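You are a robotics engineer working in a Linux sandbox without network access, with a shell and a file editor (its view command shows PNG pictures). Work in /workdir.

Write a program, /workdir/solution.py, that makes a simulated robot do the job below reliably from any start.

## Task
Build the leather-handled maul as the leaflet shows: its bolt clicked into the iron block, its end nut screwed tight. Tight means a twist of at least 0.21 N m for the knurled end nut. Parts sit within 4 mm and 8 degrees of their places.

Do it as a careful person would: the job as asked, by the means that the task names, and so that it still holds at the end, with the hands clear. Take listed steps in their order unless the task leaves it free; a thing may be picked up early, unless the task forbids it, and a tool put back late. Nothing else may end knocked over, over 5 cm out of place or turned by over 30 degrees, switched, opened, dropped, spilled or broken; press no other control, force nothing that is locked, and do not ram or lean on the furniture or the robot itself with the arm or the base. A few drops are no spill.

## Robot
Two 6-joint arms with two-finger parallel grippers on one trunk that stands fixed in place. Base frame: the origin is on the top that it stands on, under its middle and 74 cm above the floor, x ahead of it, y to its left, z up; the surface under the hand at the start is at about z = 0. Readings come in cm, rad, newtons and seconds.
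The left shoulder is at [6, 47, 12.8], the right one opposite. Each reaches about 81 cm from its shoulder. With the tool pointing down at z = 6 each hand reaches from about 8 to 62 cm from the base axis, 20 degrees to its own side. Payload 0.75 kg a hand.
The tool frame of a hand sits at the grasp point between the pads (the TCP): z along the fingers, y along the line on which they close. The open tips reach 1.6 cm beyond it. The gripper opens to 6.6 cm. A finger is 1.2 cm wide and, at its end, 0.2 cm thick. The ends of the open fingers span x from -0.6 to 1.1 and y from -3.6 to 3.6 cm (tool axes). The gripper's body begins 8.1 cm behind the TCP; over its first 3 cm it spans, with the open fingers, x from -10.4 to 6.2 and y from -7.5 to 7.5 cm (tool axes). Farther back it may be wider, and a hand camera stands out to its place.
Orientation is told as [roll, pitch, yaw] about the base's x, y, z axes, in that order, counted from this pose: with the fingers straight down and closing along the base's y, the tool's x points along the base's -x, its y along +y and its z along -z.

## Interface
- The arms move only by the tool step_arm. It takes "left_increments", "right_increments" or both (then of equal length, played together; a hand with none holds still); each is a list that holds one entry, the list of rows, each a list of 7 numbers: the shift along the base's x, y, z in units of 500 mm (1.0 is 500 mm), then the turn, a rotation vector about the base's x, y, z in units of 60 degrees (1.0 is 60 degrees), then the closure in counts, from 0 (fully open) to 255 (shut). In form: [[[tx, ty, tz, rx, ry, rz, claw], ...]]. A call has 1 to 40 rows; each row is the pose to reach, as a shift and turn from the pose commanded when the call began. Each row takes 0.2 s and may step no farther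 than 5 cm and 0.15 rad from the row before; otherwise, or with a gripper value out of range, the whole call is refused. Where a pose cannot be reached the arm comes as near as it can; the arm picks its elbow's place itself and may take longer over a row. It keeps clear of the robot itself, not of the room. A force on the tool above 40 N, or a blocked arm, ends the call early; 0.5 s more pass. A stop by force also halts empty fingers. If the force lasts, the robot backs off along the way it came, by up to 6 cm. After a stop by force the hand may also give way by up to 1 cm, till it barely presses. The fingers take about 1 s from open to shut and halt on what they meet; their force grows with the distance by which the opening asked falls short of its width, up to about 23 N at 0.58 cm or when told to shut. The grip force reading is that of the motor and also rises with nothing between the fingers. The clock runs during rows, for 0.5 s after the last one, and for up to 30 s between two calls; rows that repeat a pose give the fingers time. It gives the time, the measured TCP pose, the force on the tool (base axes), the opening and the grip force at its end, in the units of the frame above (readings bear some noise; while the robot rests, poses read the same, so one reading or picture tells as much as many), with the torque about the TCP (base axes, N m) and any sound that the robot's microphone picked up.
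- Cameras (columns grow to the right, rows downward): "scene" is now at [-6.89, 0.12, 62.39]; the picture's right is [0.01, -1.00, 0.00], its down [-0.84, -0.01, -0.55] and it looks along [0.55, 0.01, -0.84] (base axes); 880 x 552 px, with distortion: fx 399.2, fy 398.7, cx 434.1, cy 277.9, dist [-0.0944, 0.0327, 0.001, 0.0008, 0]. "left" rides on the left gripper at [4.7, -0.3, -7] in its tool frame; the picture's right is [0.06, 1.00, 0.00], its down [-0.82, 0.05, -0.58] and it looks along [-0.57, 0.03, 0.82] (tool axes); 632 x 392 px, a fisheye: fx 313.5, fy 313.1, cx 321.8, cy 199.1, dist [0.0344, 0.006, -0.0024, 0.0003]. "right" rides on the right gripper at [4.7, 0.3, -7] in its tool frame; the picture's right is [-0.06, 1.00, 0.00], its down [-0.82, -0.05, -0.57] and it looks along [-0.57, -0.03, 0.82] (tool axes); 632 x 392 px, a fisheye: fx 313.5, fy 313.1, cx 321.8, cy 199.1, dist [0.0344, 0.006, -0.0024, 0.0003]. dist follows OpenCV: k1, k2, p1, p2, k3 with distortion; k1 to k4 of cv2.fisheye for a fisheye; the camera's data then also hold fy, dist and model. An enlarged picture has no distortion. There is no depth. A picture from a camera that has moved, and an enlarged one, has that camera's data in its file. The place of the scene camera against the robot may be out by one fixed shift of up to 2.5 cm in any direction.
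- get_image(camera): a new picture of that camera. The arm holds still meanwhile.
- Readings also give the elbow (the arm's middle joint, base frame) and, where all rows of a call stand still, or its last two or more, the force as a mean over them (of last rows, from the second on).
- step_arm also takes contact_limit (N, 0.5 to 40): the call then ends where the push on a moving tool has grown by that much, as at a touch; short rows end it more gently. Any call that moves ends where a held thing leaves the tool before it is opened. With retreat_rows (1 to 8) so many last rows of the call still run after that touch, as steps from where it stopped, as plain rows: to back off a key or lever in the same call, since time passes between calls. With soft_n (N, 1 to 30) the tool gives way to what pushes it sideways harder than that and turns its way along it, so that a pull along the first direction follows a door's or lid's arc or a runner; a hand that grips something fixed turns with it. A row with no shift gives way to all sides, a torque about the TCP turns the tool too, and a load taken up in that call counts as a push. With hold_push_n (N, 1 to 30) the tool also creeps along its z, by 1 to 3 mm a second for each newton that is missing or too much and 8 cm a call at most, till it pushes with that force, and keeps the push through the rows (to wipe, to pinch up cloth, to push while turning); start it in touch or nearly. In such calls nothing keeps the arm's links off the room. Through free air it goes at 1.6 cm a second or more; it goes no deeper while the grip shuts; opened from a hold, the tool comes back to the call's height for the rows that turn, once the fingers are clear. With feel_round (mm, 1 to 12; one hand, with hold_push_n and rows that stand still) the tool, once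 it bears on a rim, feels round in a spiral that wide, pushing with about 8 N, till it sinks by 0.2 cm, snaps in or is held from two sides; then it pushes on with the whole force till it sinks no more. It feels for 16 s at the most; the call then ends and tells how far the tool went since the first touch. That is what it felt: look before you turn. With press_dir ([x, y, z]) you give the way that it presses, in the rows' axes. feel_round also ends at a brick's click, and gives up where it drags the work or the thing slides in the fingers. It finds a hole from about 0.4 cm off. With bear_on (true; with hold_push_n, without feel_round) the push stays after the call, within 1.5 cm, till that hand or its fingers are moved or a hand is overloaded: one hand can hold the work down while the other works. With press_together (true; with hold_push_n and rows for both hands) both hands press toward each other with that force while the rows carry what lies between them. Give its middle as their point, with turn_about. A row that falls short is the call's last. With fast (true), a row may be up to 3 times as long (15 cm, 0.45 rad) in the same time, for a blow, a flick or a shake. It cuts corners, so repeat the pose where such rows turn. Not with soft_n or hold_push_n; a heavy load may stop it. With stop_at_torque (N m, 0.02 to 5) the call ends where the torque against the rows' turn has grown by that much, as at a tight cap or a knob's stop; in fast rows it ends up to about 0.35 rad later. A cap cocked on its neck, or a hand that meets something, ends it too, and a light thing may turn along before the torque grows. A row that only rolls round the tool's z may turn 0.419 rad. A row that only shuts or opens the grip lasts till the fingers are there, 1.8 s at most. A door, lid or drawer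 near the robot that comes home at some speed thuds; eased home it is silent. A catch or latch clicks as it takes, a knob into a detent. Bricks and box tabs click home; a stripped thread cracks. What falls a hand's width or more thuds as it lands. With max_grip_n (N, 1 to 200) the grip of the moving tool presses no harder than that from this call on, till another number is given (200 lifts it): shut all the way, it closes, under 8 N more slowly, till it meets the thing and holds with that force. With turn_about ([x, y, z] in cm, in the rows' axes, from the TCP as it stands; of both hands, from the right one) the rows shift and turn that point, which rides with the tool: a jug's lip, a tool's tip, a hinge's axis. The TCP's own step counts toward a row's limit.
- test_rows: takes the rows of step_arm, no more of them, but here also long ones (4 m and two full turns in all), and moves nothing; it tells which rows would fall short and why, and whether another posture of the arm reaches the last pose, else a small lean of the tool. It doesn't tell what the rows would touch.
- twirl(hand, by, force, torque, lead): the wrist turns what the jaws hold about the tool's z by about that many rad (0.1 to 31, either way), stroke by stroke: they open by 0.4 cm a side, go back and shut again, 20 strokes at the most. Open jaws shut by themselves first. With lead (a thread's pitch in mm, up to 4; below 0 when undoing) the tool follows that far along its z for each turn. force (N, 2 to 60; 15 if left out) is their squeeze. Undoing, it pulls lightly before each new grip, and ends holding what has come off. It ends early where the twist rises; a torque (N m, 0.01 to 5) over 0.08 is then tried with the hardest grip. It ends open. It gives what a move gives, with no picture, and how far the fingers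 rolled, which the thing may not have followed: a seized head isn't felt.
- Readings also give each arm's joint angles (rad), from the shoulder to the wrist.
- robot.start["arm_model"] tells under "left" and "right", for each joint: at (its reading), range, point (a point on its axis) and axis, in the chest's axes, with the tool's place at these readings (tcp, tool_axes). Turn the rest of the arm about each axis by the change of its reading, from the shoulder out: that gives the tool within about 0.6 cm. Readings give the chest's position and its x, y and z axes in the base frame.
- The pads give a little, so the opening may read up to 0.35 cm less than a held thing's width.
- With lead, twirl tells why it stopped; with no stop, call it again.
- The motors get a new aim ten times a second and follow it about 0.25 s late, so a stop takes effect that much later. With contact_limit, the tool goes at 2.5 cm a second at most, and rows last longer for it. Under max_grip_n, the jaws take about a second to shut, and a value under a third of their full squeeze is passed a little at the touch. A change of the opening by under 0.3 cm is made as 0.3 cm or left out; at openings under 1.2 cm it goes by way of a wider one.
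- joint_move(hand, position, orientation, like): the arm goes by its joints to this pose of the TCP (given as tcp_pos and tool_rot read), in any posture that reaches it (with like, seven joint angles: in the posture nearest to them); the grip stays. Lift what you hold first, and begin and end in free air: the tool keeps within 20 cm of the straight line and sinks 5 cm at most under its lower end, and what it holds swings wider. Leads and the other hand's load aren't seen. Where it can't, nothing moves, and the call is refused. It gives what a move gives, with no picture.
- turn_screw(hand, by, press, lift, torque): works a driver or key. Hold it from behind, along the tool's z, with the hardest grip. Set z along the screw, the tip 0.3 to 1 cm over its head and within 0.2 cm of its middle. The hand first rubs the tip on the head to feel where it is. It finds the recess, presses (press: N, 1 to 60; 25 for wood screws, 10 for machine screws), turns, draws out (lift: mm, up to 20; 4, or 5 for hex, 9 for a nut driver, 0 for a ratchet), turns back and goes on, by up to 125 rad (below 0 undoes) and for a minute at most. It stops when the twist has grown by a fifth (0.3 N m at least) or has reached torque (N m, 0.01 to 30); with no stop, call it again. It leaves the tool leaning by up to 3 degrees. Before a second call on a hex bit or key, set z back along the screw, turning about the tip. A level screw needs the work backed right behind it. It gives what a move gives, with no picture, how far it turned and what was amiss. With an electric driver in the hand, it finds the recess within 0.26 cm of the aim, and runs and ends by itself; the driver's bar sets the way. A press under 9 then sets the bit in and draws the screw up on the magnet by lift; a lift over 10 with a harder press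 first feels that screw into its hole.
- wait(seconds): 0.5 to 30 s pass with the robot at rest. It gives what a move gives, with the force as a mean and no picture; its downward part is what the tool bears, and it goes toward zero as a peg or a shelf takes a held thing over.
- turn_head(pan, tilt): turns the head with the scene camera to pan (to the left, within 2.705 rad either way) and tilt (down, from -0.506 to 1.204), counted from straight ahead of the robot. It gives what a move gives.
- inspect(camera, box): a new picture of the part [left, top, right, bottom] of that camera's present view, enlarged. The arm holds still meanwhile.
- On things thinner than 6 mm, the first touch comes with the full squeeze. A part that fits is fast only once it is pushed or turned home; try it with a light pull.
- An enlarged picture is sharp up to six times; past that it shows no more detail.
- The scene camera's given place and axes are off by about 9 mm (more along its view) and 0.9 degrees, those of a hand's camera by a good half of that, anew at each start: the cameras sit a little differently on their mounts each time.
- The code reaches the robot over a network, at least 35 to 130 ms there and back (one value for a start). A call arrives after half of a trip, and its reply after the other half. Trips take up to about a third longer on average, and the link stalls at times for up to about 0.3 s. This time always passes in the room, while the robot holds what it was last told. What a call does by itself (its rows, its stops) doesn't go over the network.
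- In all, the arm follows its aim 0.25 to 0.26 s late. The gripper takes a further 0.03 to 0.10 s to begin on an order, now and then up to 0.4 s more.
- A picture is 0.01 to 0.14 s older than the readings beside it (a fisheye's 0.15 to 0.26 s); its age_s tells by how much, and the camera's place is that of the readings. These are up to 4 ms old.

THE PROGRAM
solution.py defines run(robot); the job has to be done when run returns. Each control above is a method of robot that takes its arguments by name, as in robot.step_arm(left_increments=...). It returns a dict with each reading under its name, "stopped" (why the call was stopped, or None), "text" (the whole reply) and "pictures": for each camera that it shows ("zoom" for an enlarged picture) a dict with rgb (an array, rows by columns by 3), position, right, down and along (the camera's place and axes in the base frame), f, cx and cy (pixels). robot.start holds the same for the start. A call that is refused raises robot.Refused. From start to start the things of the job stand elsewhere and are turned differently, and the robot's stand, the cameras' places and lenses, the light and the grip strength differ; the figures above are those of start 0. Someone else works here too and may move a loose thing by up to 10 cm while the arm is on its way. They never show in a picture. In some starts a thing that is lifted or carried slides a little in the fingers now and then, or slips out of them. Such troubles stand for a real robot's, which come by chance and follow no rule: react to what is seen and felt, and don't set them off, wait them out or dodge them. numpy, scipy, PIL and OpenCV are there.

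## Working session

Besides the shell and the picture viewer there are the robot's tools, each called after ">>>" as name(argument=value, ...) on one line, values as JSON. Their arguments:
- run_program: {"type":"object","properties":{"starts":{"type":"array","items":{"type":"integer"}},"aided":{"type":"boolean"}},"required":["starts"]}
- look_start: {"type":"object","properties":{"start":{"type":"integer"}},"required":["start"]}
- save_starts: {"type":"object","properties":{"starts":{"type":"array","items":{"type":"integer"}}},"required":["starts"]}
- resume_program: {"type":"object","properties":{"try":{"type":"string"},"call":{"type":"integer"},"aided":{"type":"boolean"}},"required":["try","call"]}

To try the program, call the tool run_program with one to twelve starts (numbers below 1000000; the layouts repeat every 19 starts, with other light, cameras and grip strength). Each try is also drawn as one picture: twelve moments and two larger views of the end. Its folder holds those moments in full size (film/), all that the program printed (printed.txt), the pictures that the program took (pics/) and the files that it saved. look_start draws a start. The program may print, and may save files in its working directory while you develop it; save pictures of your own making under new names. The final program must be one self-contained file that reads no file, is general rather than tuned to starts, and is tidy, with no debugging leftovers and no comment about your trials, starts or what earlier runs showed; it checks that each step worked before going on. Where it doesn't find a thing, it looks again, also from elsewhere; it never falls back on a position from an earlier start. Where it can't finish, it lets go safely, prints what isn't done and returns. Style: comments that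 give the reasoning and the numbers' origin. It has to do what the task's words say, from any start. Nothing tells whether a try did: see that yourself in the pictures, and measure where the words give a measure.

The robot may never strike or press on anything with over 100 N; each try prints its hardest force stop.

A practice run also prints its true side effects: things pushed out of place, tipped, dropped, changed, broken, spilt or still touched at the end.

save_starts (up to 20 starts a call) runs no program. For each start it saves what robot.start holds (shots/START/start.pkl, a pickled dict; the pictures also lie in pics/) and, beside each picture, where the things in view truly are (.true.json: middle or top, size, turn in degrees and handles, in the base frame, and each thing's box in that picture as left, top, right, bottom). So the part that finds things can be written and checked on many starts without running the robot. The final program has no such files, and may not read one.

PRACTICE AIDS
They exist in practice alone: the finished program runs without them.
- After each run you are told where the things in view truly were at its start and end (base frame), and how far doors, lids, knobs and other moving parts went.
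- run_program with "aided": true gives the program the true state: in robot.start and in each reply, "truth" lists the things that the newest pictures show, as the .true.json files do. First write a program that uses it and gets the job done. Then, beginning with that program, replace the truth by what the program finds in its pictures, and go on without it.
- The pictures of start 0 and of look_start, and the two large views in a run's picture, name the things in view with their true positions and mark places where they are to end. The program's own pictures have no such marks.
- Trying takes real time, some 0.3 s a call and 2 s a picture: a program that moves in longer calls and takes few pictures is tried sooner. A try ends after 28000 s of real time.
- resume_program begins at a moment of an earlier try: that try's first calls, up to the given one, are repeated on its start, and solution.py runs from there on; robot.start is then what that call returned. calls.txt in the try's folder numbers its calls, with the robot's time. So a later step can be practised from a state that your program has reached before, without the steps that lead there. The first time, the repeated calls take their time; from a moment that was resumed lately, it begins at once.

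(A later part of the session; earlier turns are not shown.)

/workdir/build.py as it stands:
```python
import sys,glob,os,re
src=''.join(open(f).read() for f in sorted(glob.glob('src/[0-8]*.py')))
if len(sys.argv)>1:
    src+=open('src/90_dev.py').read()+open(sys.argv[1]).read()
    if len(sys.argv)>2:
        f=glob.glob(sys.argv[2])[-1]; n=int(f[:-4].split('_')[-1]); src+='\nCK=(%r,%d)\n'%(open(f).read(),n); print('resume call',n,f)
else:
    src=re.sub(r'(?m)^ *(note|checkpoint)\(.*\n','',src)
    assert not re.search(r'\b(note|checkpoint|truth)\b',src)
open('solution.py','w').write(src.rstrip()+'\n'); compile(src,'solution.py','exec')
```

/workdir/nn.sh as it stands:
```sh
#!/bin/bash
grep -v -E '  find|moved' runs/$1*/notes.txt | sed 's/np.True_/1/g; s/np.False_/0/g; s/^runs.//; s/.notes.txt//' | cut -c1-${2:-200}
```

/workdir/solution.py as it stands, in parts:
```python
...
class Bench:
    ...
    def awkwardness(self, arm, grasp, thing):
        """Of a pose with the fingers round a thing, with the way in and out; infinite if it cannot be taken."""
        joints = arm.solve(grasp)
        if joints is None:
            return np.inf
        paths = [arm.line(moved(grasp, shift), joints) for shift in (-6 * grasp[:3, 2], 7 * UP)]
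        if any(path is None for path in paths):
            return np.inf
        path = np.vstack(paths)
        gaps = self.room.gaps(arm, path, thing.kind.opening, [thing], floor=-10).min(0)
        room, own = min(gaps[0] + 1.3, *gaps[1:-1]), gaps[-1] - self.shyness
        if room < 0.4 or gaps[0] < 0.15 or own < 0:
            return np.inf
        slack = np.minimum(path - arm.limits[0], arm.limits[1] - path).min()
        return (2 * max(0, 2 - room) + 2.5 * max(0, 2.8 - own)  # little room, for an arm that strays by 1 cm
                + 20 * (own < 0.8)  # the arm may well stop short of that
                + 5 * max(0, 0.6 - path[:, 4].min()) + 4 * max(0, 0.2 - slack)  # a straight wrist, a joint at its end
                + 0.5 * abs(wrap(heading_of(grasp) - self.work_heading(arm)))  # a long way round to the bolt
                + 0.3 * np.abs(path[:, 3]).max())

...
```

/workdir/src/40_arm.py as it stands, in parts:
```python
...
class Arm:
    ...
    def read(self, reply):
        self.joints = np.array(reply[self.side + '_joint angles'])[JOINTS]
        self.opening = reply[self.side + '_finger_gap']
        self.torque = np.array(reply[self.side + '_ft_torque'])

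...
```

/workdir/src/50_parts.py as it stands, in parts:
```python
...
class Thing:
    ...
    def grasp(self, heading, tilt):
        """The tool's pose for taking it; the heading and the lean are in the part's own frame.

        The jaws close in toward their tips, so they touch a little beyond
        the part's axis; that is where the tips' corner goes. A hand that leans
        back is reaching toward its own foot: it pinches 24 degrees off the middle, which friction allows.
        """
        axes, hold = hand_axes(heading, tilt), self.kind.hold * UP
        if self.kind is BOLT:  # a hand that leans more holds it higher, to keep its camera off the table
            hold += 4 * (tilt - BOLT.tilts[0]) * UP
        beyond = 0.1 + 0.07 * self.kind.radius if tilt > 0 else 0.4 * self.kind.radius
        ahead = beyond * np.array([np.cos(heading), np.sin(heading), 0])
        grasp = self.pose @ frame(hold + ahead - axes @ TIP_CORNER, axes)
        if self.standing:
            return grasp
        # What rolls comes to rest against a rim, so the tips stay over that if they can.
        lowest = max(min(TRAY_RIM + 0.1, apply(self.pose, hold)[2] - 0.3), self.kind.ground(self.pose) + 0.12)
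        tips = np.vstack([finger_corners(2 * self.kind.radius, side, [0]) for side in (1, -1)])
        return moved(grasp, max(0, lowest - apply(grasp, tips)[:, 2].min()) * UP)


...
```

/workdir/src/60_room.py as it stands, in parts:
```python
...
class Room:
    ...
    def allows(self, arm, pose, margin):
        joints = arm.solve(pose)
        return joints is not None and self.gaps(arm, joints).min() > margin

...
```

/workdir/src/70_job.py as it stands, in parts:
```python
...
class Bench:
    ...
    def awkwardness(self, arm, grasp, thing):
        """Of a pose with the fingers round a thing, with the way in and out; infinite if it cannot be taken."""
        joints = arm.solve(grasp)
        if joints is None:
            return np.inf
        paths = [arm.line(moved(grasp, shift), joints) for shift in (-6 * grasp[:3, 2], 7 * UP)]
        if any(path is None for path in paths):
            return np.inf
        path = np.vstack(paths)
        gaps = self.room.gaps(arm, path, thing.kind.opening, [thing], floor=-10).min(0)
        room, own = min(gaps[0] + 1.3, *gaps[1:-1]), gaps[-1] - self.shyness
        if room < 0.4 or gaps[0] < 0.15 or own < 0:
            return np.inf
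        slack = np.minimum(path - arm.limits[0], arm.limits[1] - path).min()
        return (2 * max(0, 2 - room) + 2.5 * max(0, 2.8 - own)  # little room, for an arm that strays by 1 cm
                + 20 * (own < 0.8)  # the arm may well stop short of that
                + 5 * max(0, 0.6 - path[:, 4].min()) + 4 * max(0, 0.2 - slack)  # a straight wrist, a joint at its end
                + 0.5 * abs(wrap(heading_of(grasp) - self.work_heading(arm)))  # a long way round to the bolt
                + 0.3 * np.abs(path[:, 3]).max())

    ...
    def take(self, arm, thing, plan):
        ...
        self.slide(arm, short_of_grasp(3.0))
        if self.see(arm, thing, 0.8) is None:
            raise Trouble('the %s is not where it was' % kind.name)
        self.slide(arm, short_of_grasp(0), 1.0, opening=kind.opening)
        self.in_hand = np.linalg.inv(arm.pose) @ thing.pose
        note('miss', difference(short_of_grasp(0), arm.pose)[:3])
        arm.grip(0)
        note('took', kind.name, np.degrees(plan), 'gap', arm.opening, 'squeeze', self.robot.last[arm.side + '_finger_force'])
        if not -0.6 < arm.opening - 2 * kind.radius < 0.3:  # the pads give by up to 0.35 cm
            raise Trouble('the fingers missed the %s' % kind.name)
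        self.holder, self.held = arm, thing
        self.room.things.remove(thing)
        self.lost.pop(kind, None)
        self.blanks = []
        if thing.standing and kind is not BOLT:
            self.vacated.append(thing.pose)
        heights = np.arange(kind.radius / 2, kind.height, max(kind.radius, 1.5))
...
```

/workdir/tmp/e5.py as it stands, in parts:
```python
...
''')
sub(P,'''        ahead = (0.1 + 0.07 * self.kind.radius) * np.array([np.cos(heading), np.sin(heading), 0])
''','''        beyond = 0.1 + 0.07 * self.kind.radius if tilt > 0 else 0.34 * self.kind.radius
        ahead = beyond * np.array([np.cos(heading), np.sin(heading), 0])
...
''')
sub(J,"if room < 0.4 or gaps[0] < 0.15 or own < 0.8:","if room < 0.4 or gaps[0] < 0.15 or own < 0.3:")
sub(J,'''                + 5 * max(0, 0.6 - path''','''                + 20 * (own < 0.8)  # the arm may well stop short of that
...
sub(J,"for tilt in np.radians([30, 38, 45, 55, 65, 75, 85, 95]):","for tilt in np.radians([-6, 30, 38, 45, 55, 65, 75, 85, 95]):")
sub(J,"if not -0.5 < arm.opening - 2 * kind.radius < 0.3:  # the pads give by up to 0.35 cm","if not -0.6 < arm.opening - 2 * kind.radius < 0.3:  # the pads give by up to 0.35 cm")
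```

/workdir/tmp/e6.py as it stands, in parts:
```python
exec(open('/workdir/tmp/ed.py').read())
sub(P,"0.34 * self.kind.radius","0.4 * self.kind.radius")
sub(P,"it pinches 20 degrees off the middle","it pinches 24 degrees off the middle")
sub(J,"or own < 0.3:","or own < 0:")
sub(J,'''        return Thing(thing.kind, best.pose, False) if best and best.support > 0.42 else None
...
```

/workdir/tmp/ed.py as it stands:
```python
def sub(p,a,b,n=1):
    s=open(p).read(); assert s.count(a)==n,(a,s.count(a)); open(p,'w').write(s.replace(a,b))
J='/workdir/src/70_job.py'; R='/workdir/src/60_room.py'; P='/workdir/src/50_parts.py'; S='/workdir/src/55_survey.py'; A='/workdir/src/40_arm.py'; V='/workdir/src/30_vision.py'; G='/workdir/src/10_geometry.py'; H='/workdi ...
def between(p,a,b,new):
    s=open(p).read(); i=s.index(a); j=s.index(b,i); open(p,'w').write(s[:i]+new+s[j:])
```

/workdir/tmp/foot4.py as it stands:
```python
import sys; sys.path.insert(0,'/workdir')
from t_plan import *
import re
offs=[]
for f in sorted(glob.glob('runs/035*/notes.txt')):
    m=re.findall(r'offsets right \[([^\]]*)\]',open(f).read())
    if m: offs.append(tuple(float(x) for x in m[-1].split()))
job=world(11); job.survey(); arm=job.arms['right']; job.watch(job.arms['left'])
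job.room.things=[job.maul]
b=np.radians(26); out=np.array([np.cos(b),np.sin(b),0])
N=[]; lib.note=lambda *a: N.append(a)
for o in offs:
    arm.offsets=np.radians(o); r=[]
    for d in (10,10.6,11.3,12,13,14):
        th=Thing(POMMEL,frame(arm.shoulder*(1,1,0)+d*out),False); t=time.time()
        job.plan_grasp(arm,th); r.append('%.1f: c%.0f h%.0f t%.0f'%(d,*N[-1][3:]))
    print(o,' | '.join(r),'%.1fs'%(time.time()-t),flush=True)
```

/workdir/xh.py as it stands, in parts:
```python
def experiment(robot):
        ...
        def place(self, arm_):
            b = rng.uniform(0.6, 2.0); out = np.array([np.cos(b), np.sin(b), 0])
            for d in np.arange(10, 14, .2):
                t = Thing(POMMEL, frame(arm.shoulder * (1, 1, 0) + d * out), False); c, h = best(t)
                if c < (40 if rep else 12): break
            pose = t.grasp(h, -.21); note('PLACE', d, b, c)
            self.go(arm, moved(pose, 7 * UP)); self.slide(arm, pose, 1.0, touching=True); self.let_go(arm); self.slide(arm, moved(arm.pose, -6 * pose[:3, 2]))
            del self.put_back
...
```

```bash
cd /workdir && sed -n 520,900p src/70_job.py; cat src/80_run.py src/00_head.py
```

```text
        yaw = yaw_of(np.linalg.inv(axis) @ arm.pose @ self.in_hand)
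        if keyed:
            yaw -= wrap(yaw, np.pi / 3)
        part = axis @ frame(height * UP, rotation(yaw * UP))
        pose = part @ np.linalg.inv(self.in_hand)
        return pose if heading is None else moved(pose, turn=wrap(heading - heading_of(pose)) * UP, about=part[:3, 3])

    def height(self, arm):
        return (np.linalg.inv(self.axis[arm.side]) @ arm.pose @ self.in_hand)[2, 3]

    def lowest(self, foot):
        """How far down the bolt the hand can take a part: leaning by under 53 degrees, it has its
        housing in the bolt's way, which begins 9 cm (with room to spare) behind the fingertips."""
        upright = -self.in_hand[2, 2]  # the cosine of the hand's lean
        return foot if upright < 0.6 else max(foot, BOLT_TOP - 9 / upright)

    def hover(self, arm, top, bottom, headings):
        """Takes the held thing over the axis, at the first heading that lets it go straight down."""
        for heading in headings:
            pose = self.on_axis(arm, top, heading)
            joints = arm.solve(pose)
            path = None if joints is None else arm.line(self.on_axis(arm, bottom, heading), joints)
            if path is not None and path[:, 4].min() > 0.3:
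                gaps = self.room.gaps(arm, path, without=[self.maul], floor=0).min(0)
                if gaps.min() > 0.3 and gaps[-1] > 2.5:
                    return self.go(arm, pose)
        raise Trouble('the %s arm does not reach the bolt' % arm.side)

    # -- measuring

    def sight(self, arm, fixed, level, reach):
        """The held thing's pose against the fixed one, whose frame is on the axis at `level`; None if unseen.

        A camera is sharp across its sight and dull along it, so both hands'
        are used. The watching hand's own place is uncertain, but it is out by
        the same for both things.
        """
        axis = self.axis[arm.side]
        guesses = [arm.pose @ self.in_hand, frame(apply(axis, level * UP), rotation(yaw_of(axis) * UP))]
        # Unknown: a shift and turn each for the held thing, the fixed one and the watching camera.
        spread = np.r_[[1.0] * 3, [0.1] * 3, [1.0] * 3, 0.006, 0.006, 0.1, [0.3] * 3, [0.008] * 3]
        information, pull, found = np.diag(spread ** -2.0), np.zeros(18), []
        for camera in (arm, self.other(arm)):
            apart = apply(self.axis[camera.side], level * UP) - guesses[1][:3, 3]
            poses = [moved(guess, apart) for guess in guesses]
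            view = camera.look([poses[0][:3, 3] + 1.5 * UP, poses[1][:3, 3] - 1.5 * UP], 1.8 + reach)
            solids = [(corners + apart, margin) for corners, margin in arm.fingers(0.08 if camera is arm else 0.2)]
            for k, shapes in enumerate((self.held.kind.in_hand, fixed)):
                slack = [reach] * 3 + ([0.05, 0.05, 0.1] if k == 0 else [0.01, 0.01, 0.03])
                fit = find(view, Group(*shapes), poses[k], slack, reach, reach, solids, (10, 5, 3, 2.5))
                solids = solids + [(apply(fit.pose, shape.corners()), 0.05) for shape in shapes if k == 0]
                found.append(fit.support)
                if fit.support < 0.35:
                    continue
                # Blur widens or narrows an outline. That reads as 1 % of a part's distance,
                # and leaves next to nothing known of the thin bolt's.
                along = np.r_[(0.01, 0.25)[k] * (poses[k][:3, 3] - view.eye), 0, 0, 0]
                weight = np.linalg.inv(fit.covariance + np.outer(along, along) + np.diag([1e-4] * 3 + [2e-5] * 3))
                rows = np.zeros((6, 18))
                rows[:, 6 * k:6 * k + 6], rows[:, 12:] = np.eye(6), np.eye(6) * (camera is not arm)
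                information += rows.T @ weight @ rows
                pull += rows.T @ weight @ difference(poses[k], fit.pose)
        change = np.linalg.solve(information, pull).reshape(3, 6)
        part, post = (moved(guess, step[:3], step[3:]) for guess, step in zip(guesses, change))
        self.in_hand = np.linalg.inv(arm.pose) @ part
        self.axis[arm.side] = post @ frame(-level * UP)
        self.axis[self.other(arm).side] = moved(self.axis[arm.side], apart + change[2, :3])
        relative = np.linalg.inv(post) @ part
        note('sight', np.array(found), 'rel', relative[:3, 3], 'lean', np.degrees(relative[:2, 2]).round(1), 'yaw', np.degrees(wrap(yaw_of(relative), np.pi / 3)).round(1), 'hand', self.in_hand[:3, 3], 'post', post[:3, 3])
        return relative if sorted(found)[1] >= 0.35 else None  # shiny parts can be lost to one camera

    def seated(self, kind):
        """Whether the watching hand finds the next part in its place on the bolt."""
        foot, camera = self.maul.seat(kind) + self.gap, self.other(self.threading)
        self.watch(camera)
        pose = frame(apply(self.axis[camera.side], foot * UP))
        view = camera.look([pose[:3, 3] - UP, pose[:3, 3] + (kind.height + 1) * UP], kind.radius + 0.7)
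        fit = find(view, kind.shape, pose, [0.3, 0.3, 0.7, 0.01, 0.01, 1e-3], 0.7, 0.5,
                   self.threading.fingers(0.3), (8, 4, 2.5))
        note('seat', kind.name, fit.support, difference(pose, fit.pose)[:3], truth(self.robot, kind.name.split()[0 if kind.shape is RING else -1] + (' l' if kind.shape is RING else ''), self.maul.place))
        return fit.support > 0.35 and abs(fit.pose[2, 3] - foot) < 0.6

    # -- putting on

    def enter(self, arm, fixed, level, depth, play, nudges, keyed=False):
        """Lines the held thing up within `play` over the fixed one, and lowers it `depth` into or onto it.

        The arm stops about 1 mm off its aim. So a thing that lands on the rim
        is slid toward the middle, with each of the forces `nudges` in turn.
        """
        for _ in range(5):
            reach, unseen = 0.8, 0
            for look in range(7):
                relative = self.sight(arm, fixed, level, reach)
                if relative is None:
                    reach, unseen = reach + 0.6, unseen + 1
                    if unseen == 3:
                        raise Trouble('the %s and its place are not both to be seen' % self.held.kind.name)
                    self.find_in_hand(arm)
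                elif relative[2, 3] < 1.0 and np.hypot(*relative[:2, 3]) < play * (1 + look / 4):
                    break
                else:
                    reach = 0.3
                # It also stops up to 3 mm higher or lower than it should.
                self.slide(arm, self.on_axis(arm, level + (1.5 if relative is None else 0.5), keyed=keyed), 0.5)
            inward = np.zeros(3)
            for nudge in (0, *nudges):
                self.slide(arm, self.on_axis(arm, level - max(depth, 0.6), keyed=keyed), 0.25,
                           touching=True, push=nudge * inward)
                relative = self.sight(arm, fixed, level, 0.4)
                if self.height(arm) < level - depth / 2 and (relative is None or np.hypot(*relative[:2, 3]) < 3 * play):
                    return
                note('BLOCKED')
                if relative is None or np.hypot(*relative[:2, 3]) > 0.4:
                    break
                inward = -unit(self.axis[arm.side][:3, :3] @ relative[:3, 3] * (1, 1, 0))
            self.slide(arm, moved(arm.pose, (level + 0.8 - self.height(arm)) * UP), 0.5)
        raise Trouble('the %s does not go on' % self.held.kind.name)

    def set_bolt(self, arm):
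        """Sets the held bolt's head into the socket, and presses till the catch is heard."""
        fixed = [IRON.raised(-BOSS_TOP), BOSS.raised(-BOSS_TOP), hexagon(SOCKET_FLATS, 0)]
        if not self.find_in_hand(arm) and self.attempt > 1:
            self.put_back(arm)
            raise Trouble('the bolt has shifted in the fingers')
        # Of the six ways in which the head fits, the one that suits the arm.
        headings = heading_of(self.on_axis(arm, BOSS_TOP, keyed=True)) + np.arange(6) * np.pi / 3
        self.hover(arm, BOSS_TOP + 1.8, SOCKET_FLOOR - 1,
                   sorted(headings, key=lambda heading: abs(wrap(heading - self.work_heading(arm)))))
        self.enter(arm, fixed, BOSS_TOP, 0.8, 0.07, (2, 3, 4, 4), keyed=True)
        arm.clicked = False
        self.slide(arm, self.on_axis(arm, SOCKET_FLOOR + 0.1, keyed=True), 0.3, touching=True)
        # The catch takes some 17 N. If the fingers slide down the shank, they come to bear on the head.
        for push in (8, 14, 20, 24, 28, 28):
            if not arm.clicked:
                self.slide(arm, arm.pose, touching=True, push=-push * UP)
                note('push', push, arm.clicked, self.height(arm), truth(self.robot, 'bolt'))
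        self.slide(arm, arm.pose, touching=True)
        if not arm.clicked:
            raise Trouble('the bolt does not click')
        self.let_go(arm)
        self.withdraw(arm, 4.5)

    def onto_bolt(self, arm, bottom, depth, headings):
        """Gets the held part `depth` over the bolt's tip, at a heading that lets it go on down to `bottom`."""
        self.hover(arm, BOLT_TOP + 2.2, bottom, headings)
        self.find_in_hand(arm)
        play = 0.35 if self.held.kind is NYLON else 0.07  # its bore is the core's size
        self.enter(arm, self.maul.post(BOLT_TOP), BOLT_TOP, depth, play, (0, 0.7, 1))  # 3 N would tip the block

    def thread(self, arm, kind):
        """Takes the held part down the bolt as far as the hand can, and lets it go."""
        foot = self.maul.seat(kind)
        self.onto_bolt(arm, self.lowest(foot), 1.0,
                       [self.work_heading(arm, aside) for aside in (0.5, 0.65, 0.35, 0.8, 0.2, -0.4, 0)])
        if kind is NYLON:
            self.slide(arm, self.on_axis(arm, foot + CORE.height + 0.7), 1.5)
            self.enter(arm, [CORE.shape.raised(-CORE.height)], foot + CORE.height, 1.0, 0.1, (0, 1, 2))
        self.slide(arm, self.on_axis(arm, self.lowest(foot)), 1.0, touching=True)
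        note('lowered', self.height(arm) - foot, arm.opening)
        self.let_go(arm)
        self.withdraw(arm, kind.radius + 4)

    # -- the nut

    def swing(self, arm, height, aside, **options):
        """Turns the hand about the bolt, to `aside` from the arm's own line."""
        pose = self.on_axis(arm, height, arm.bearing(self.maul.place) + aside)
        self.slide(arm, pose, 3.0, about=apply(arm.pose, self.in_hand[:3, 3]), **options)

    def can_swing(self, arm, half):
        headings = arm.bearing(self.maul.place) + (half + 0.1) * np.array([-1, 0, 1])
        height = self.maul.top + self.gap + 1.0 + 0.4 * self.attempt  # up there, the arm is about at full stretch
        return all(arm.solve(self.on_axis(arm, height, heading)) is not None for heading in headings)

    def start_nut(self, arm):
        """Sets the nut on the thread and, lightly pressed down, turns it on."""
        height, bearing = BOLT_TOP - LEAD_IN, arm.bearing(self.maul.place)
        first = max(self.work_heading(arm), bearing)  # it is turned clockwise from there
        self.gap = height - self.maul.top
        self.onto_bolt(arm, height, LEAD_IN, first + np.array([0, 0.15, -0.15, 0.3, 0.5]))
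        start = wrap(heading_of(arm.pose) - bearing)
        reached = [aside for aside in np.arange(-0.95, start, 0.15)
                   if arm.line(self.on_axis(arm, height, bearing + aside - 0.1), about=self.maul.place) is not None]
        end = min(reached, default=start)
        self.swing(arm, height, end, touching=True, push=-3 * UP)
        note('nut', start, end, truth(self.robot, 'nut'), truth(self.robot, 'iron'))
        self.swing(arm, height, end, touching=True)
        self.let_go(arm)
        self.withdraw(arm, 5)

    def steep_grip(self, half):
        """Chooses the arm and the least lean for strokes of `half` either way, and gives the arm.

        The fingertips' edges have to lie square across the nut. With the
        fingers' faces on it, their taper would pull the maul over as they slip.
        """
        for tilt in np.radians(np.arange(0, 41, 4)):
            axes = hand_axes(0, tilt)
            self.in_hand = np.linalg.inv(frame(0.8 * UP - axes @ FINGER_END, axes))
            for arm in self.nearest_first(self.maul.place):
                if self.can_swing(arm, half):
                    note('steep', arm.side, np.degrees(tilt))
                    return arm
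        raise Trouble('no arm reaches the nut')

    def over_nut(self, arm):
        """A pose with the fingertips clear over the nut; the hand leans more if it has to, to get that high."""
        pose = self.on_axis(arm, self.maul.top + self.gap + 3, arm.bearing(self.maul.place))
        poses = [moved(pose, turn=-more * pose[:3, 1], about=apply(pose, FINGER_END)) for more in (0, 0.1, 0.2, 0.35)]
        return next((pose for pose in poses if arm.solve(pose) is not None), poses[-1])

    def find_nut(self, arm, reach):
        """Finds the top of the maul from above, and the gap under the nut."""
        level = self.maul.top
        pose = frame(apply(self.axis[arm.side], level * UP))
        view = arm.look([pose[:3, 3] - UP, pose[:3, 3] + 2.5 * UP], 2 + reach)
        fits = [(find(view, Group(*self.maul.post(level)[:-1], NUT.shape.raised(gap)), pose,
                      [reach] * 3 + [0.01, 0.01, 1e-3], reach, reach, arm.fingers(0.08), (10, 5, 3, 2.5)), gap)
                for gap in np.unique(np.maximum(self.gap + np.array([-0.07, 0, 0.07]), 0))]
        fit, gap = max(fits, key=lambda entry: entry[0].support)
        note('nut seen', [round(float(f.support), 2) for f, _ in fits], 'gap', gap, difference(pose, fit.pose)[:3], truth(self.robot, 'nut'))
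        if fit.support < 0.3:
            raise Trouble('the nut is not to be seen on the bolt')
        self.axis[arm.side], self.gap = frame(fit.pose[:3, 3] - level * UP), gap

    def felt_twist(self, arm):
        """The twist on the nut, from the last joint's torque less that joint's own friction."""
        return -(arm.torque @ arm.pose[:3, 2]) / -arm.pose[2, 2] - WRIST_FRICTION

    def screw(self, half, steps, finished):
        """Turns the nut on in strokes of `half` either way till finished(twists); gives each stroke's twist."""
        arm = self.steep_grip(half)
        self.park(self.other(arm))
        self.go(arm, self.over_nut(arm), 5.0)
        self.find_nut(arm, 1.0 + 0.3 * self.attempt)
        self.slide(arm, self.on_axis(arm, self.maul.top + self.gap + 0.3), 1.0)
        twists = []
        while not finished(twists):
            self.swing(arm, self.maul.top + self.gap, half)
            self.find_nut(arm, 0.4)
            height = self.maul.top + self.gap
            off = (np.linalg.inv(self.axis[arm.side]) @ arm.pose @ self.in_hand)[:3, 3] - height * UP
            if np.hypot(*off[:2]) > 0.2 or abs(off[2]) > 0.35:
                self.swing(arm, height, half)
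            arm.grip(0)
            if abs(arm.opening - 2 * NUT.radius) > 0.4:
                raise Trouble('the fingers missed the nut')
            self.gap, felt = max(0, self.gap - PITCH * half / np.pi), []
            for aside in np.linspace(half, -half, steps + 1)[1:]:
                self.swing(arm, self.maul.top + self.gap, aside, touching=True)
                felt.append(self.felt_twist(arm))
                if felt[-1] > 1.6 * TIGHT:  # at twice that twist, the block would turn on the table
                    break
            twists.append(max(felt))
            note('stroke', 'off', off, 'felt', np.array(felt), [(t[1]) for n in ('nut', 'pommel', 'iron') for t in truth(self.robot, n)], self.robot.last[arm.side + '_finger_force'])
            arm.grip(4.6)
        self.slide(arm, self.over_nut(arm), about=apply(arm.pose, FINGER_END))
        return twists

    def tighten(self):
        """Runs the nut down in long strokes, then tightens it in short ones, feeling the twist as it goes.

        The 7 mm of thread take 15 long strokes. A twist of 0.13 N m is more than a free nut ever reads.
        """
        if self.gap > 0.01:
            self.screw(0.95, 1, lambda twists: len(twists) > 24 or self.gap < 0.01 or max(twists, default=0) > 0.13)
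        checkpoint(self, 'rundown')

        def tight(twists):
            """Three strokes with 0.05 N m to spare, which the reading may be out by; or all that the grip gives."""
            return np.sum(np.array(twists) > 1.25 * TIGHT) >= 3 or np.sum(np.array(twists) > 0.13) >= 6

        self.twist = max(self.screw(0.6, 8, lambda twists: len(twists) > 12 or tight(twists)))
        if self.twist < TIGHT or self.gap > 0.15:
            raise Trouble('the nut has taken %.2f N m, %.1f mm over the pommel' % (self.twist, 10 * self.gap))

    # -- the whole

    def get_clear(self):
        """Takes the hands away from the work; a held part is lifted off the bolt."""
        for arm in self.arms.values():
            if arm is self.holder:
                self.rise(arm, arm.pose[2, 3] + (5 if BOLT in self.to_do else max(0, BOLT_TOP + 2 - self.height(arm))))
            elif arm is not self.watcher and arm.pose[2, 3] < 27:
                arm.grip(FULL_OPENING)
                self.withdraw(arm, 6)

    def recover(self):
        """Looks round again after trouble: anything may have been moved."""
        self.get_clear()
        new_hold = self.attempt % 4 == 0 and BOLT not in self.to_do  # may do better, where three tries have failed
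        if self.holder and (new_hold or self.held.kind is not self.to_do[0]):
            self.put_back(self.holder)
        self.survey()
        if self.axis:
            free = self.other(self.holder) if self.holder else self.nearest_first(self.maul.place)[0]
            if self.see_block(free, 2):
                self.set_axis()

    def persist(self, step, remedy):
        """Runs a step, and after any trouble the remedy and the step again; tells whether it came off."""
        for self.attempt in range(8):
            try:
                if self.attempt:
                    remedy()
                step()
                return True
            except Exception as trouble:  # a refused call or a fit that breaks down is met in the same way
                print('Trouble: %s.' % trouble)
                note('TROUBLE', trouble, '' if isinstance(trouble, Trouble) else __import__('traceback').format_exc())
        return False

    def prepare(self):
        """Finds the cameras on the hands, the things on the table, and the hands' errors."""
        for arm in self.arms.values():
            if not arm.mounted:
                arm.find_mount(self.robot.get_image(camera=arm.side)['pictures'][arm.side])
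        if self.maul is None:
            self.survey()
        self.calibrate()
        self.set_axis()
        checkpoint(self, 'cal')

    def wake(self):
        for arm in self.arms.values():
            arm.find_mount(self.robot.start['pictures'][arm.side])
            self.rise(arm, 28)  # over all that may stand on the table

    def put_on(self, kind):
        """Fetches a part, unless a hand still has it, puts it on and checks its place."""
        if self.holder is None:
            self.fetch(kind)
        arm = self.holder
        self.watch(self.other(arm))
        if kind is BOLT:
            return self.set_bolt(arm)
        self.threading = arm
        if kind is NUT:
            self.start_nut(arm)
        else:
            self.thread(arm, kind)
        if not self.seated(kind):
            self.lost[kind] = self.maul.place  # so that its twin is not taken in its stead
            raise Trouble('the %s is not in its place' % kind.name)

    def fit_next(self):
        kind = self.to_do[0]
        # A part that left the fingers on the bolt may have slid down to its place.
        if self.holder or not self.threading or not self.seated(kind):
            self.put_on(kind)
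        self.lost.pop(kind, None)
        if kind is NUT:
            self.tighten()
        self.maul.add(kind)
        self.to_do, self.threading = self.to_do[1:], None
        checkpoint(self, 'left%02d' % len(self.to_do))

    def put_away(self):
        if self.holder:
            self.put_back(self.holder)
        for arm in self.arms.values():
            self.park(arm)

    def build(self):
        going = self.axis or self.persist(self.wake, self.get_clear) and self.persist(self.prepare, self.recover)
        while going and self.to_do:
            going = self.persist(self.fit_next, self.recover)
        if self.to_do:
            self.persist(self.get_clear, self.get_clear)
        self.persist(self.put_away, self.get_clear)


def run(robot):
    job = Job(robot)
    job.build()
    if job.to_do:
        print('Not done. Still to be fitted: %s.' % ', '.join(kind.name for kind in job.to_do))
    else:
        print('The maul is built, and its nut has taken %.2f N m.' % job.twist)
"""Builds the leather-handled maul of the leaflet.

The head finds the block and the parts. Each hand then looks at the block from
several sides, which tells by how much its joint readings are out. The bolt is
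pressed into the block till it clicks. One hand takes each part in turn to the
bolt's tip, where its own camera and the other hand's line it up, and slides it
down; the other hand checks that it is in its place. Last, the fingertips run
the nut down and tighten it in strokes, while the wrist feels the twist.

Things are found by fitting their outlines to the edges in enlarged pictures.
After any trouble the hands get clear, all is looked for anew, parts that have
fallen too, and the step is done again.
"""
```

```bash
cd /workdir && cp -r src src_bak7a && cat > tmp/e7.py <<'EOF'
exec(open('/workdir/tmp/ed.py').read())
sub(P,'''        the part's axis; that is where the tips' corner goes. A hand that leans
        back is reaching toward its own foot: it pinches 24 degrees off the middle, which friction allows.
''','''        the part's axis; that is where the tips' corner goes.
''')
sub(P,'''        beyond = 0.1 + 0.07 * self.kind.radius if tilt > 0 else 0.4 * self.kind.radius
        ahead = beyond * np.array([np.cos(heading), np.sin(heading), 0])
''','''        ahead = (0.1 + 0.07 * self.kind.radius) * np.array([np.cos(heading), np.sin(heading), 0])
''')
sub(J,"or own < 0:","or own < 0.3:")
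sub(J,"if not -0.6 < arm.opening","if not -0.5 < arm.opening")
EOF
python3 tmp/e7.py && python3 - <<'EOF'
s=open('/workdir/xh.py').read()
s=s.replace("if c < (40 if rep else 12): break","if c < (30 if rep else 12): break")
open('/workdir/xh.py','w').write(s)
EOF
python3 build.py xh.py && python3 tmp/lint.py; timeout 500 python3 tmp/foot4.py 2>&1 | tail -12
```

```text
unused def run
unused import os
unused def truth_things
unused def run
unused def persistent_id
unused def reducer_override
unused def persistent_load
unused local edges {'_eye'}
unused local examine {'p'}
unused local persistent_id {'s'}
unused local reducer_override {'s'}
unused local persistent_load {'s'}
unused local place {'arm_'}
(3.82, -0.03, 0.29, -3.42, -3.15, -4.36) 10.0: cinf h-26 t45 | 10.6: cinf h-26 t45 | 11.3: cinf h-26 t45 | 12.0: c44 h10 t-12 | 13.0: c22 h10 t-12 | 14.0: c20 h6 t-12 3.4s
(-2.17, -0.54, 0.79, 0.26, 1.66, -1.24) 10.0: c44 h2 t-12 | 10.6: c23 h2 t-12 | 11.3: c21 h2 t-12 | 12.0: c21 h2 t-12 | 13.0: c9 h158 t38 | 14.0: c5 h154 t45 3.5s
(0.0, -0.3, 0.39, -0.85, 0.39, 1.98) 10.0: cinf h-26 t45 | 10.6: cinf h-26 t45 | 11.3: c23 h-2 t-12 | 12.0: c21 h2 t-12 | 13.0: c21 h2 t-12 | 14.0: c6 h-158 t45 3.4s
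(0.0, 0.47, -0.29, 1.83, -1.21, 1.75) 10.0: cinf h-26 t45 | 10.6: cinf h-26 t45 | 11.3: cinf h-26 t45 | 12.0: c23 h-6 t-12 | 13.0: c21 h-6 t-12 | 14.0: c20 h10 t-12 3.5s
(1.51, -0.06, 0.26, -3.62, 1.21, -1.73) 10.0: cinf h-26 t45 | 10.6: c44 h10 t-12 | 11.3: c22 h10 t-12 | 12.0: c21 h2 t-12 | 13.0: c21 h-14 t-12 | 14.0: c5 h158 t45 3.3s
```

>>> run_program(starts=[85,82,58])

```text
start 85: the program ran to its end; ended at 638 s after 270 calls; force stops 1, the hardest at 58 N; side effects: none; picture: runs/039_start85/film.png
truly, at the start (base frame, cm): iron block middle [33.2, 7.1, 1.8], turned -2.0 degrees; nylon maul head middle [30.8, 21.0, 3.2], turned -90.0 degrees; brass end plate middle [21.4, 35.5, 0.9], turned -90.0 degrees; brass end plate middle [21.5, 27.5, 0.9], turned -90.0 degrees; silver ferrule middle [21.5, 20.0, 1.2], turned -90.0 degrees; steel core weight middle [31.0, 28.0, 3.1], turned -90.0 degrees; tan leather grip ring middle [31.5, -12.7, 1.2], turned -95.0 degrees; black leather grip ring middle [23.0, -12.1, 1.2], turned -95.0 degrees; black leather grip ring middle [30.4, -26.7, 1.2], turned -95.0 degrees; red leather grip ring middle [30.9, -19.7, 1.2], turned -95.0 degrees; tan leather grip ring middle [22.4, -19.0, 1.2], turned -95.0 degrees; brass pommel middle [21.8, -26.5, 1.1], turned -95.0 degrees; long hex bolt middle [30.9, 35.5, 10.6], turned -90.0 degrees; knurled end nut middle [25.9, -32.9, 1.4], turned -95.0 degrees; leaflet middle [52.3, 2.8, 13.3], turned -93.0 degrees; head parts tray middle [26.0, 28.0, 0.9], turned -90.0 degrees
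truly, at the end (base frame, cm): iron block middle [33.2, 7.1, 1.8], turned -2.0 degrees; nylon maul head middle [30.8, 21.0, 3.2], turned -90.0 degrees; brass end plate middle [21.4, 35.5, 0.9], turned -90.0 degrees; brass end plate middle [21.5, 27.5, 0.9], turned -90.0 degrees; silver ferrule middle [21.5, 20.0, 1.2], turned -90.0 degrees; steel core weight middle [31.0, 28.0, 3.1], turned -90.0 degrees; tan leather grip ring middle [31.5, -12.7, 1.2], turned -95.0 degrees; black leather grip ring middle [23.0, -12.0, 1.2], turned -95.0 degrees; black leather grip ring middle [30.3, -26.7, 1.2], turned -95.0 degrees; red leather grip ring middle [30.9, -19.7, 1.2], turned -95.0 degrees; tan leather grip ring middle [22.4, -19.0, 1.2], turned -95.0 degrees; brass pommel middle [2.5, -33.9, 0.7], turned 22.0 degrees; long hex bolt middle [30.9, 35.5, 10.6], turned -90.0 degrees; knurled end nut middle [25.8, -32.8, 1.4], turned -95.0 degrees; head parts tray middle [26.0, 28.0, 0.9], turned -90.0 degrees; grip parts tray middle [26.2, -22.3, 0.7], turned -95.0 degrees
Trouble: the pommel had to be set down for a better hold.
Trouble: the pommel had to be set down for a better hold.
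fetched True 2
Trouble: stopped in row 11 (right hand): the force on the tool passed its limit at 58 N (the readings are from after the stop); the commanded pose is now the measured one.
Trouble: no pommel can be reached.
Trouble: no pommel can be reached.
Trouble: no pommel can be reached.
Trouble: no pommel can be reached.
Trouble: no pommel can be reached.
Trouble: no pommel can be reached.
Trouble: no pommel can be reached.
fetched False 7

start 82: the program ran to its end; ended at 634 s after 260 calls; force stops 0; side effects: none; picture: runs/039_start82/film.png
truly, at the start (base frame, cm): iron block middle [32.3, -10.6, 1.8], turned 8.0 degrees; nylon maul head middle [30.1, 6.0, 3.2], turned -90.0 degrees; brass end plate middle [20.8, 20.5, 0.9], turned -90.0 degrees; brass end plate middle [20.8, 12.5, 0.9], turned -90.0 degrees; silver ferrule middle [20.8, 5.0, 1.2], turned -90.0 degrees; steel core weight middle [30.3, 13.0, 3.1], turned -90.0 degrees; tan leather grip ring middle [29.8, -26.5, 1.2], turned -90.0 degrees; black leather grip ring middle [21.3, -26.5, 1.2], turned -90.0 degrees; black leather grip ring middle [29.8, -40.5, 1.2], turned -90.0 degrees; red leather grip ring middle [29.8, -33.5, 1.2], turned -90.0 degrees; tan leather grip ring middle [21.3, -33.5, 1.2], turned -90.0 degrees; brass pommel middle [21.3, -41.0, 1.1], turned -90.0 degrees; long hex bolt middle [30.3, 20.5, 10.6], turned -90.0 degrees; knurled end nut middle [25.8, -47.0, 1.4], turned -90.0 degrees; head parts tray middle [25.3, 13.0, 0.9], turned -90.0 degrees; grip parts tray middle [25.3, -36.5, 0.7], turned -90.0 degrees
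truly, at the end (base frame, cm): iron block middle [32.3, -10.6, 1.8], turned 8.0 degrees; nylon maul head middle [30.1, 6.0, 3.2], turned -90.0 degrees; brass end plate middle [20.8, 20.5, 0.9], turned -90.0 degrees; brass end plate middle [20.8, 12.5, 0.9], turned -90.0 degrees; silver ferrule middle [20.8, 5.0, 1.2], turned -90.0 degrees; steel core weight middle [30.3, 13.0, 3.1], turned -90.0 degrees; tan leather grip ring middle [29.8, -26.5, 1.2], turned -90.0 degrees; black leather grip ring middle [21.3, -26.5, 1.2], turned -90.0 degrees; black leather grip ring middle [29.8, -40.5, 1.2], turned -90.0 degrees; red leather grip ring middle [29.8, -33.5, 1.2], turned -90.0 degrees; tan leather grip ring middle [21.3, -33.5, 1.2], turned -90.0 degrees; brass pommel middle [3.4, -34.4, 0.7], turned -64.0 degrees; long hex bolt middle [30.3, 20.5, 10.6], turned -90.0 degrees; knurled end nut middle [25.8, -47.0, 1.4], turned -90.0 degrees; grip parts tray middle [25.3, -36.5, 0.7], turned -90.0 degrees; head parts tray middle [25.3, 13.0, 0.9], turned -90.0 degrees
Trouble: the pommel slipped out of the fingers.
Trouble: the pommel slipped out of the fingers.
fetched True 2
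Trouble: the right arm fell short.
Trouble: no pommel can be reached.
Trouble: no pommel can be reached.
Trouble: no pommel can be reached.
Trouble: no pommel can be reached.
Trouble: no pommel can be reached.
Trouble: no pommel can be reached.
Trouble: no pommel can be reached.
fetched False 7

start 58: the program ran to its end; ended at 556 s after 195 calls; force stops 0; side effects: none; picture: runs/039_start58/film.png
truly, at the start (base frame, cm): iron block middle [38.6, -7.1, 1.8], turned -109.0 degrees; nylon maul head middle [35.1, 11.0, 3.2], turned -90.0 degrees; brass end plate middle [25.8, 25.5, 0.9], turned -90.0 degrees; brass end plate middle [25.8, 17.5, 0.9], turned -90.0 degrees; silver ferrule middle [25.8, 10.0, 1.2], turned -90.0 degrees; steel core weight middle [35.3, 18.0, 3.1], turned -90.0 degrees; tan leather grip ring middle [33.9, -21.5, 1.2], turned -90.0 degrees; black leather grip ring middle [25.4, -21.6, 1.2], turned -90.0 degrees; black leather grip ring middle [34.0, -35.5, 1.2], turned -90.0 degrees; red leather grip ring middle [33.9, -28.5, 1.2], turned -90.0 degrees; tan leather grip ring middle [25.4, -28.6, 1.2], turned -90.0 degrees; brass pommel middle [10.1, -32.5, 0.7], turned -36.0 degrees; long hex bolt middle [35.3, 25.5, 10.6], turned -90.0 degrees; knurled end nut middle [30.0, -42.0, 1.4], turned -90.0 degrees; head parts tray middle [30.3, 18.0, 0.9], turned -90.0 degrees; grip parts tray middle [29.4, -31.6, 0.7], turned -90.0 degrees
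truly, at the end (base frame, cm): iron block middle [38.6, -7.1, 1.8], turned -109.0 degrees; nylon maul head middle [35.1, 11.0, 3.2], turned -90.0 degrees; brass end plate middle [25.8, 25.5, 0.9], turned -90.0 degrees; brass end plate middle [25.8, 17.5, 0.9], turned -90.0 degrees; silver ferrule middle [25.8, 10.0, 1.2], turned -90.0 degrees; steel core weight middle [35.3, 18.0, 3.1], turned -90.0 degrees; tan leather grip ring middle [33.9, -21.5, 1.2], turned -90.0 degrees; black leather grip ring middle [25.4, -21.6, 1.2], turned -90.0 degrees; black leather grip ring middle [34.0, -35.5, 1.2], turned -90.0 degrees; red leather grip ring middle [33.9, -28.5, 1.2], turned -90.0 degrees; tan leather grip ring middle [25.4, -28.6, 1.2], turned -90.0 degrees; brass pommel middle [10.8, -24.0, 0.7], turned 152.0 degrees; long hex bolt middle [35.3, 25.5, 10.6], turned -90.0 degrees; knurled end nut middle [30.0, -42.0, 1.4], turned -90.0 degrees; grip parts tray middle [29.4, -31.6, 0.7], turned -90.0 degrees; head parts tray middle [30.3, 18.0, 0.9], turned -90.0 degrees
Trouble: the pommel had to be set down for a better hold.
fetched True 1
Trouble: the pommel had to be set down for a better hold.
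Trouble: the pommel slipped out of the fingers.
fetched True 2
```

```bash
cd /workdir && ./nn.sh 039 260 | grep -E "took|TROUBLE|STOPPED|miss|plan |FETCHED|PLACE|put back|END" | cut -c1-220
```

```text
039_start58:[59] PLACE from [  9.73 -32.36   0.  ] 0.88
039_start58:[64] miss [ 0.03  0.07 -0.08]
039_start58:[65] took pommel [100.   -12.03] gap 3.82 squeeze 33.1
039_start58:[66] PLACE 13.8 1.38 5.33
039_start58:[70] TROUBLE the pommel had to be set down for a better hold 
039_start58:[90] plan right pommel 8.62 -158.83 38.0
039_start58:[95] miss [ 0.04 -0.07 -0.03]
039_start58:[96] took pommel [280.  38.] gap 3.89 squeeze 33.1
039_start58:[97] FETCHED True 1
039_start58:[97] put back 8.63 [  9.09 -32.58   2.73] 44.34
039_start58:[116] PLACE from [  8.09 -34.06   0.02] 3.3
039_start58:[121] miss [ 0.03  0.06 -0.07]
039_start58:[122] took pommel [ 60.   -12.03] gap 3.82 squeeze 33.4
039_start58:[123] PLACE 13.2 0.81 26.49
039_start58:[127] TROUBLE the pommel had to be set down for a better hold 
039_start58:[146] plan right pommel 21.1 -21.98 -12.0
039_start58:[151] miss [-0.12 -0.14 -0.02]
039_start58:[152] took pommel [ 24. -12.] gap 3.82 squeeze 32.7
039_start58:[153] put back 0.61 [  7.03 -25.33   2.07] 5.94
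039_start58:[154] STOPPED stopped in row 8 (right hand): the held thing left the tool; the commanded pose is now the measured one
039_start58:[155] TROUBLE the pommel slipped out of the fingers 
039_start58:[176] plan right pommel 0.44 -66.99 45.0
039_start58:[181] miss [-0.04 -0.02  0.14]
039_start58:[182] took pommel [12. 45.] gap 3.85 squeeze 32.3
039_start58:[183] FETCHED True 2
039_start58:[183] put back 0.38 [ 10.17 -23.86   2.32] 0.12
039_start58:[195] END real 977.19 robot 555.7
039_start82:[58] PLACE from [ 20.71 -41.43   0.38] 0.27
039_start82:[63] miss [ 0.1  -0.11  0.01]
039_start82:[64] took pommel [ 52.   -12.03] gap 3.67 squeeze 32.4
039_start82:[65] PLACE 13.0 1.68 5.15
039_start82:[66] STOPPED stopped in row 14 (right hand): the held thing left the tool; the commanded pose is now the measured one
039_start82:[67] TROUBLE the pommel slipped out of the fingers 
039_start82:[88] plan right pommel 23.17 63.14 150.0
039_start82:[93] miss [ 0.16  0.05 -0.07]
039_start82:[94] took pommel [156. 150.] gap 3.82 squeeze 32.8
039_start82:[95] PLACE 12.4 1.81 5.62
039_start82:[97] STOPPED stopped in row 5 (right hand): the held thing left the tool; the commanded pose is now the measured one
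039_start82:[98] TROUBLE the pommel slipped out of the fingers 
039_start82:[119] plan right pommel 2.44 155.69 45.0
039_start82:[125] miss [-0.    0.03 -0.04]
039_start82:[126] took pommel [240.  45.] gap 3.89 squeeze 32.7
039_start82:[127] FETCHED True 2
039_start82:[127] PLACE 12.4 1.42 5.16
039_start82:[143] PLACE from [  7.71 -35.25  -0.06] 3.9
039_start82:[148] miss [-0.01 -0.02  0.  ]
039_start82:[149] took pommel [ 72.   -12.03] gap 3.81 squeeze 33.0
039_start82:[150] PLACE 12.6 1.11 26.08
039_start82:[152] TROUBLE the right arm fell short 
039_start82:[164] TROUBLE no pommel can be reached 
039_start82:[179] TROUBLE no pommel can be reached 
039_start82:[194] TROUBLE no pommel can be reached 
039_start82:[209] TROUBLE no pommel can be reached 
039_start82:[224] TROUBLE no pommel can be reached 
039_start82:[239] TROUBLE no pommel can be reached 
039_start82:[254] TROUBLE no pommel can be reached 
039_start82:[254] FETCHED False 7
039_start82:[254] PLACE 13.0 1.81 26.43
039_start82:[260] END real 1201.85 robot 634.1
039_start85:[58] PLACE from [ 22.24 -26.4    0.41] 0.16
039_start85:[63] miss [-0.   -0.07 -0.11]
039_start85:[64] took pommel [ 52.   -12.03] gap 3.89 squeeze 19.9
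039_start85:[65] PLACE 13.8 1.95 26.98
039_start85:[69] TROUBLE the pommel had to be set down for a better hold 
039_start85:[94] plan right pommel 20.54 -16.03 -12.0
039_start85:[99] miss [-0.08 -0.05  0.02]
039_start85:[100] took pommel [ 96. -12.] gap 3.83 squeeze 20.2
039_start85:[101] put back 0.59 [  7.05 -25.14   2.14] 6.01
039_start85:[105] TROUBLE the pommel had to be set down for a better hold 
039_start85:[126] plan right pommel 0.55 -85.77 45.0
039_start85:[131] miss [ 0.11  0.04 -0.06]
039_start85:[132] took pommel [ 4. 45.] gap 3.83 squeeze 19.8
039_start85:[133] FETCHED True 2
039_start85:[133] put back 0.54 [  5.89 -25.72   2.24] 0.23
039_start85:[151] PLACE from [  6.04 -25.79   0.13] 0.06
039_start85:[156] miss [0.05 0.04 0.02]
039_start85:[157] took pommel [ 36.   -12.03] gap 3.83 squeeze 19.5
039_start85:[158] PLACE 13.8 0.88 26.64
039_start85:[160] STOPPED stopped in row 11 (right hand): the force on the tool passed its limit at 58 N (the readings are from after the stop); the commanded pose is now the measured one
039_start85:[160] TROUBLE stopped in row 11 (right hand): the force on the tool passed its limit at 58 N (the readings are from after the stop); the commanded pose is now the measured one 
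039_start85:[174] TROUBLE no pommel can be reached 
039_start85:[189] TROUBLE no pommel can be reached 
039_start85:[204] TROUBLE no pommel can be reached 
039_start85:[219] TROUBLE no pommel can be reached 
039_start85:[234] TROUBLE no pommel can be reached 
039_start85:[249] TROUBLE no pommel can be reached 
039_start85:[264] TROUBLE no pommel can be reached 
039_start85:[264] FETCHED False 7
039_start85:[264] PLACE 13.8 1.8 27.1
039_start85:[270] END real 1221.18 robot 638.5
```

```bash
cd /workdir && cat > tmp/e8.py <<'EOF'
exec(open('/workdir/tmp/ed.py').read())
sub(J,"or own < 0.3:","or own < 0.8:")
sub(J,'''                + 20 * (own < 0.8)  # the arm may well stop short of that
''','')
EOF
python3 tmp/e8.py && cp -r src src_bak7 && python3 build.py && python3 tmp/lint.py; awk 'length>120' solution.py; wc solution.py; grep -n "note(\|checkpoint\|truth" solution.py; cp solution.py tmp/final_v2.py
```

```text
unused def run
unused local edges {'_eye'}
  2078  13935 109256 solution.py
```

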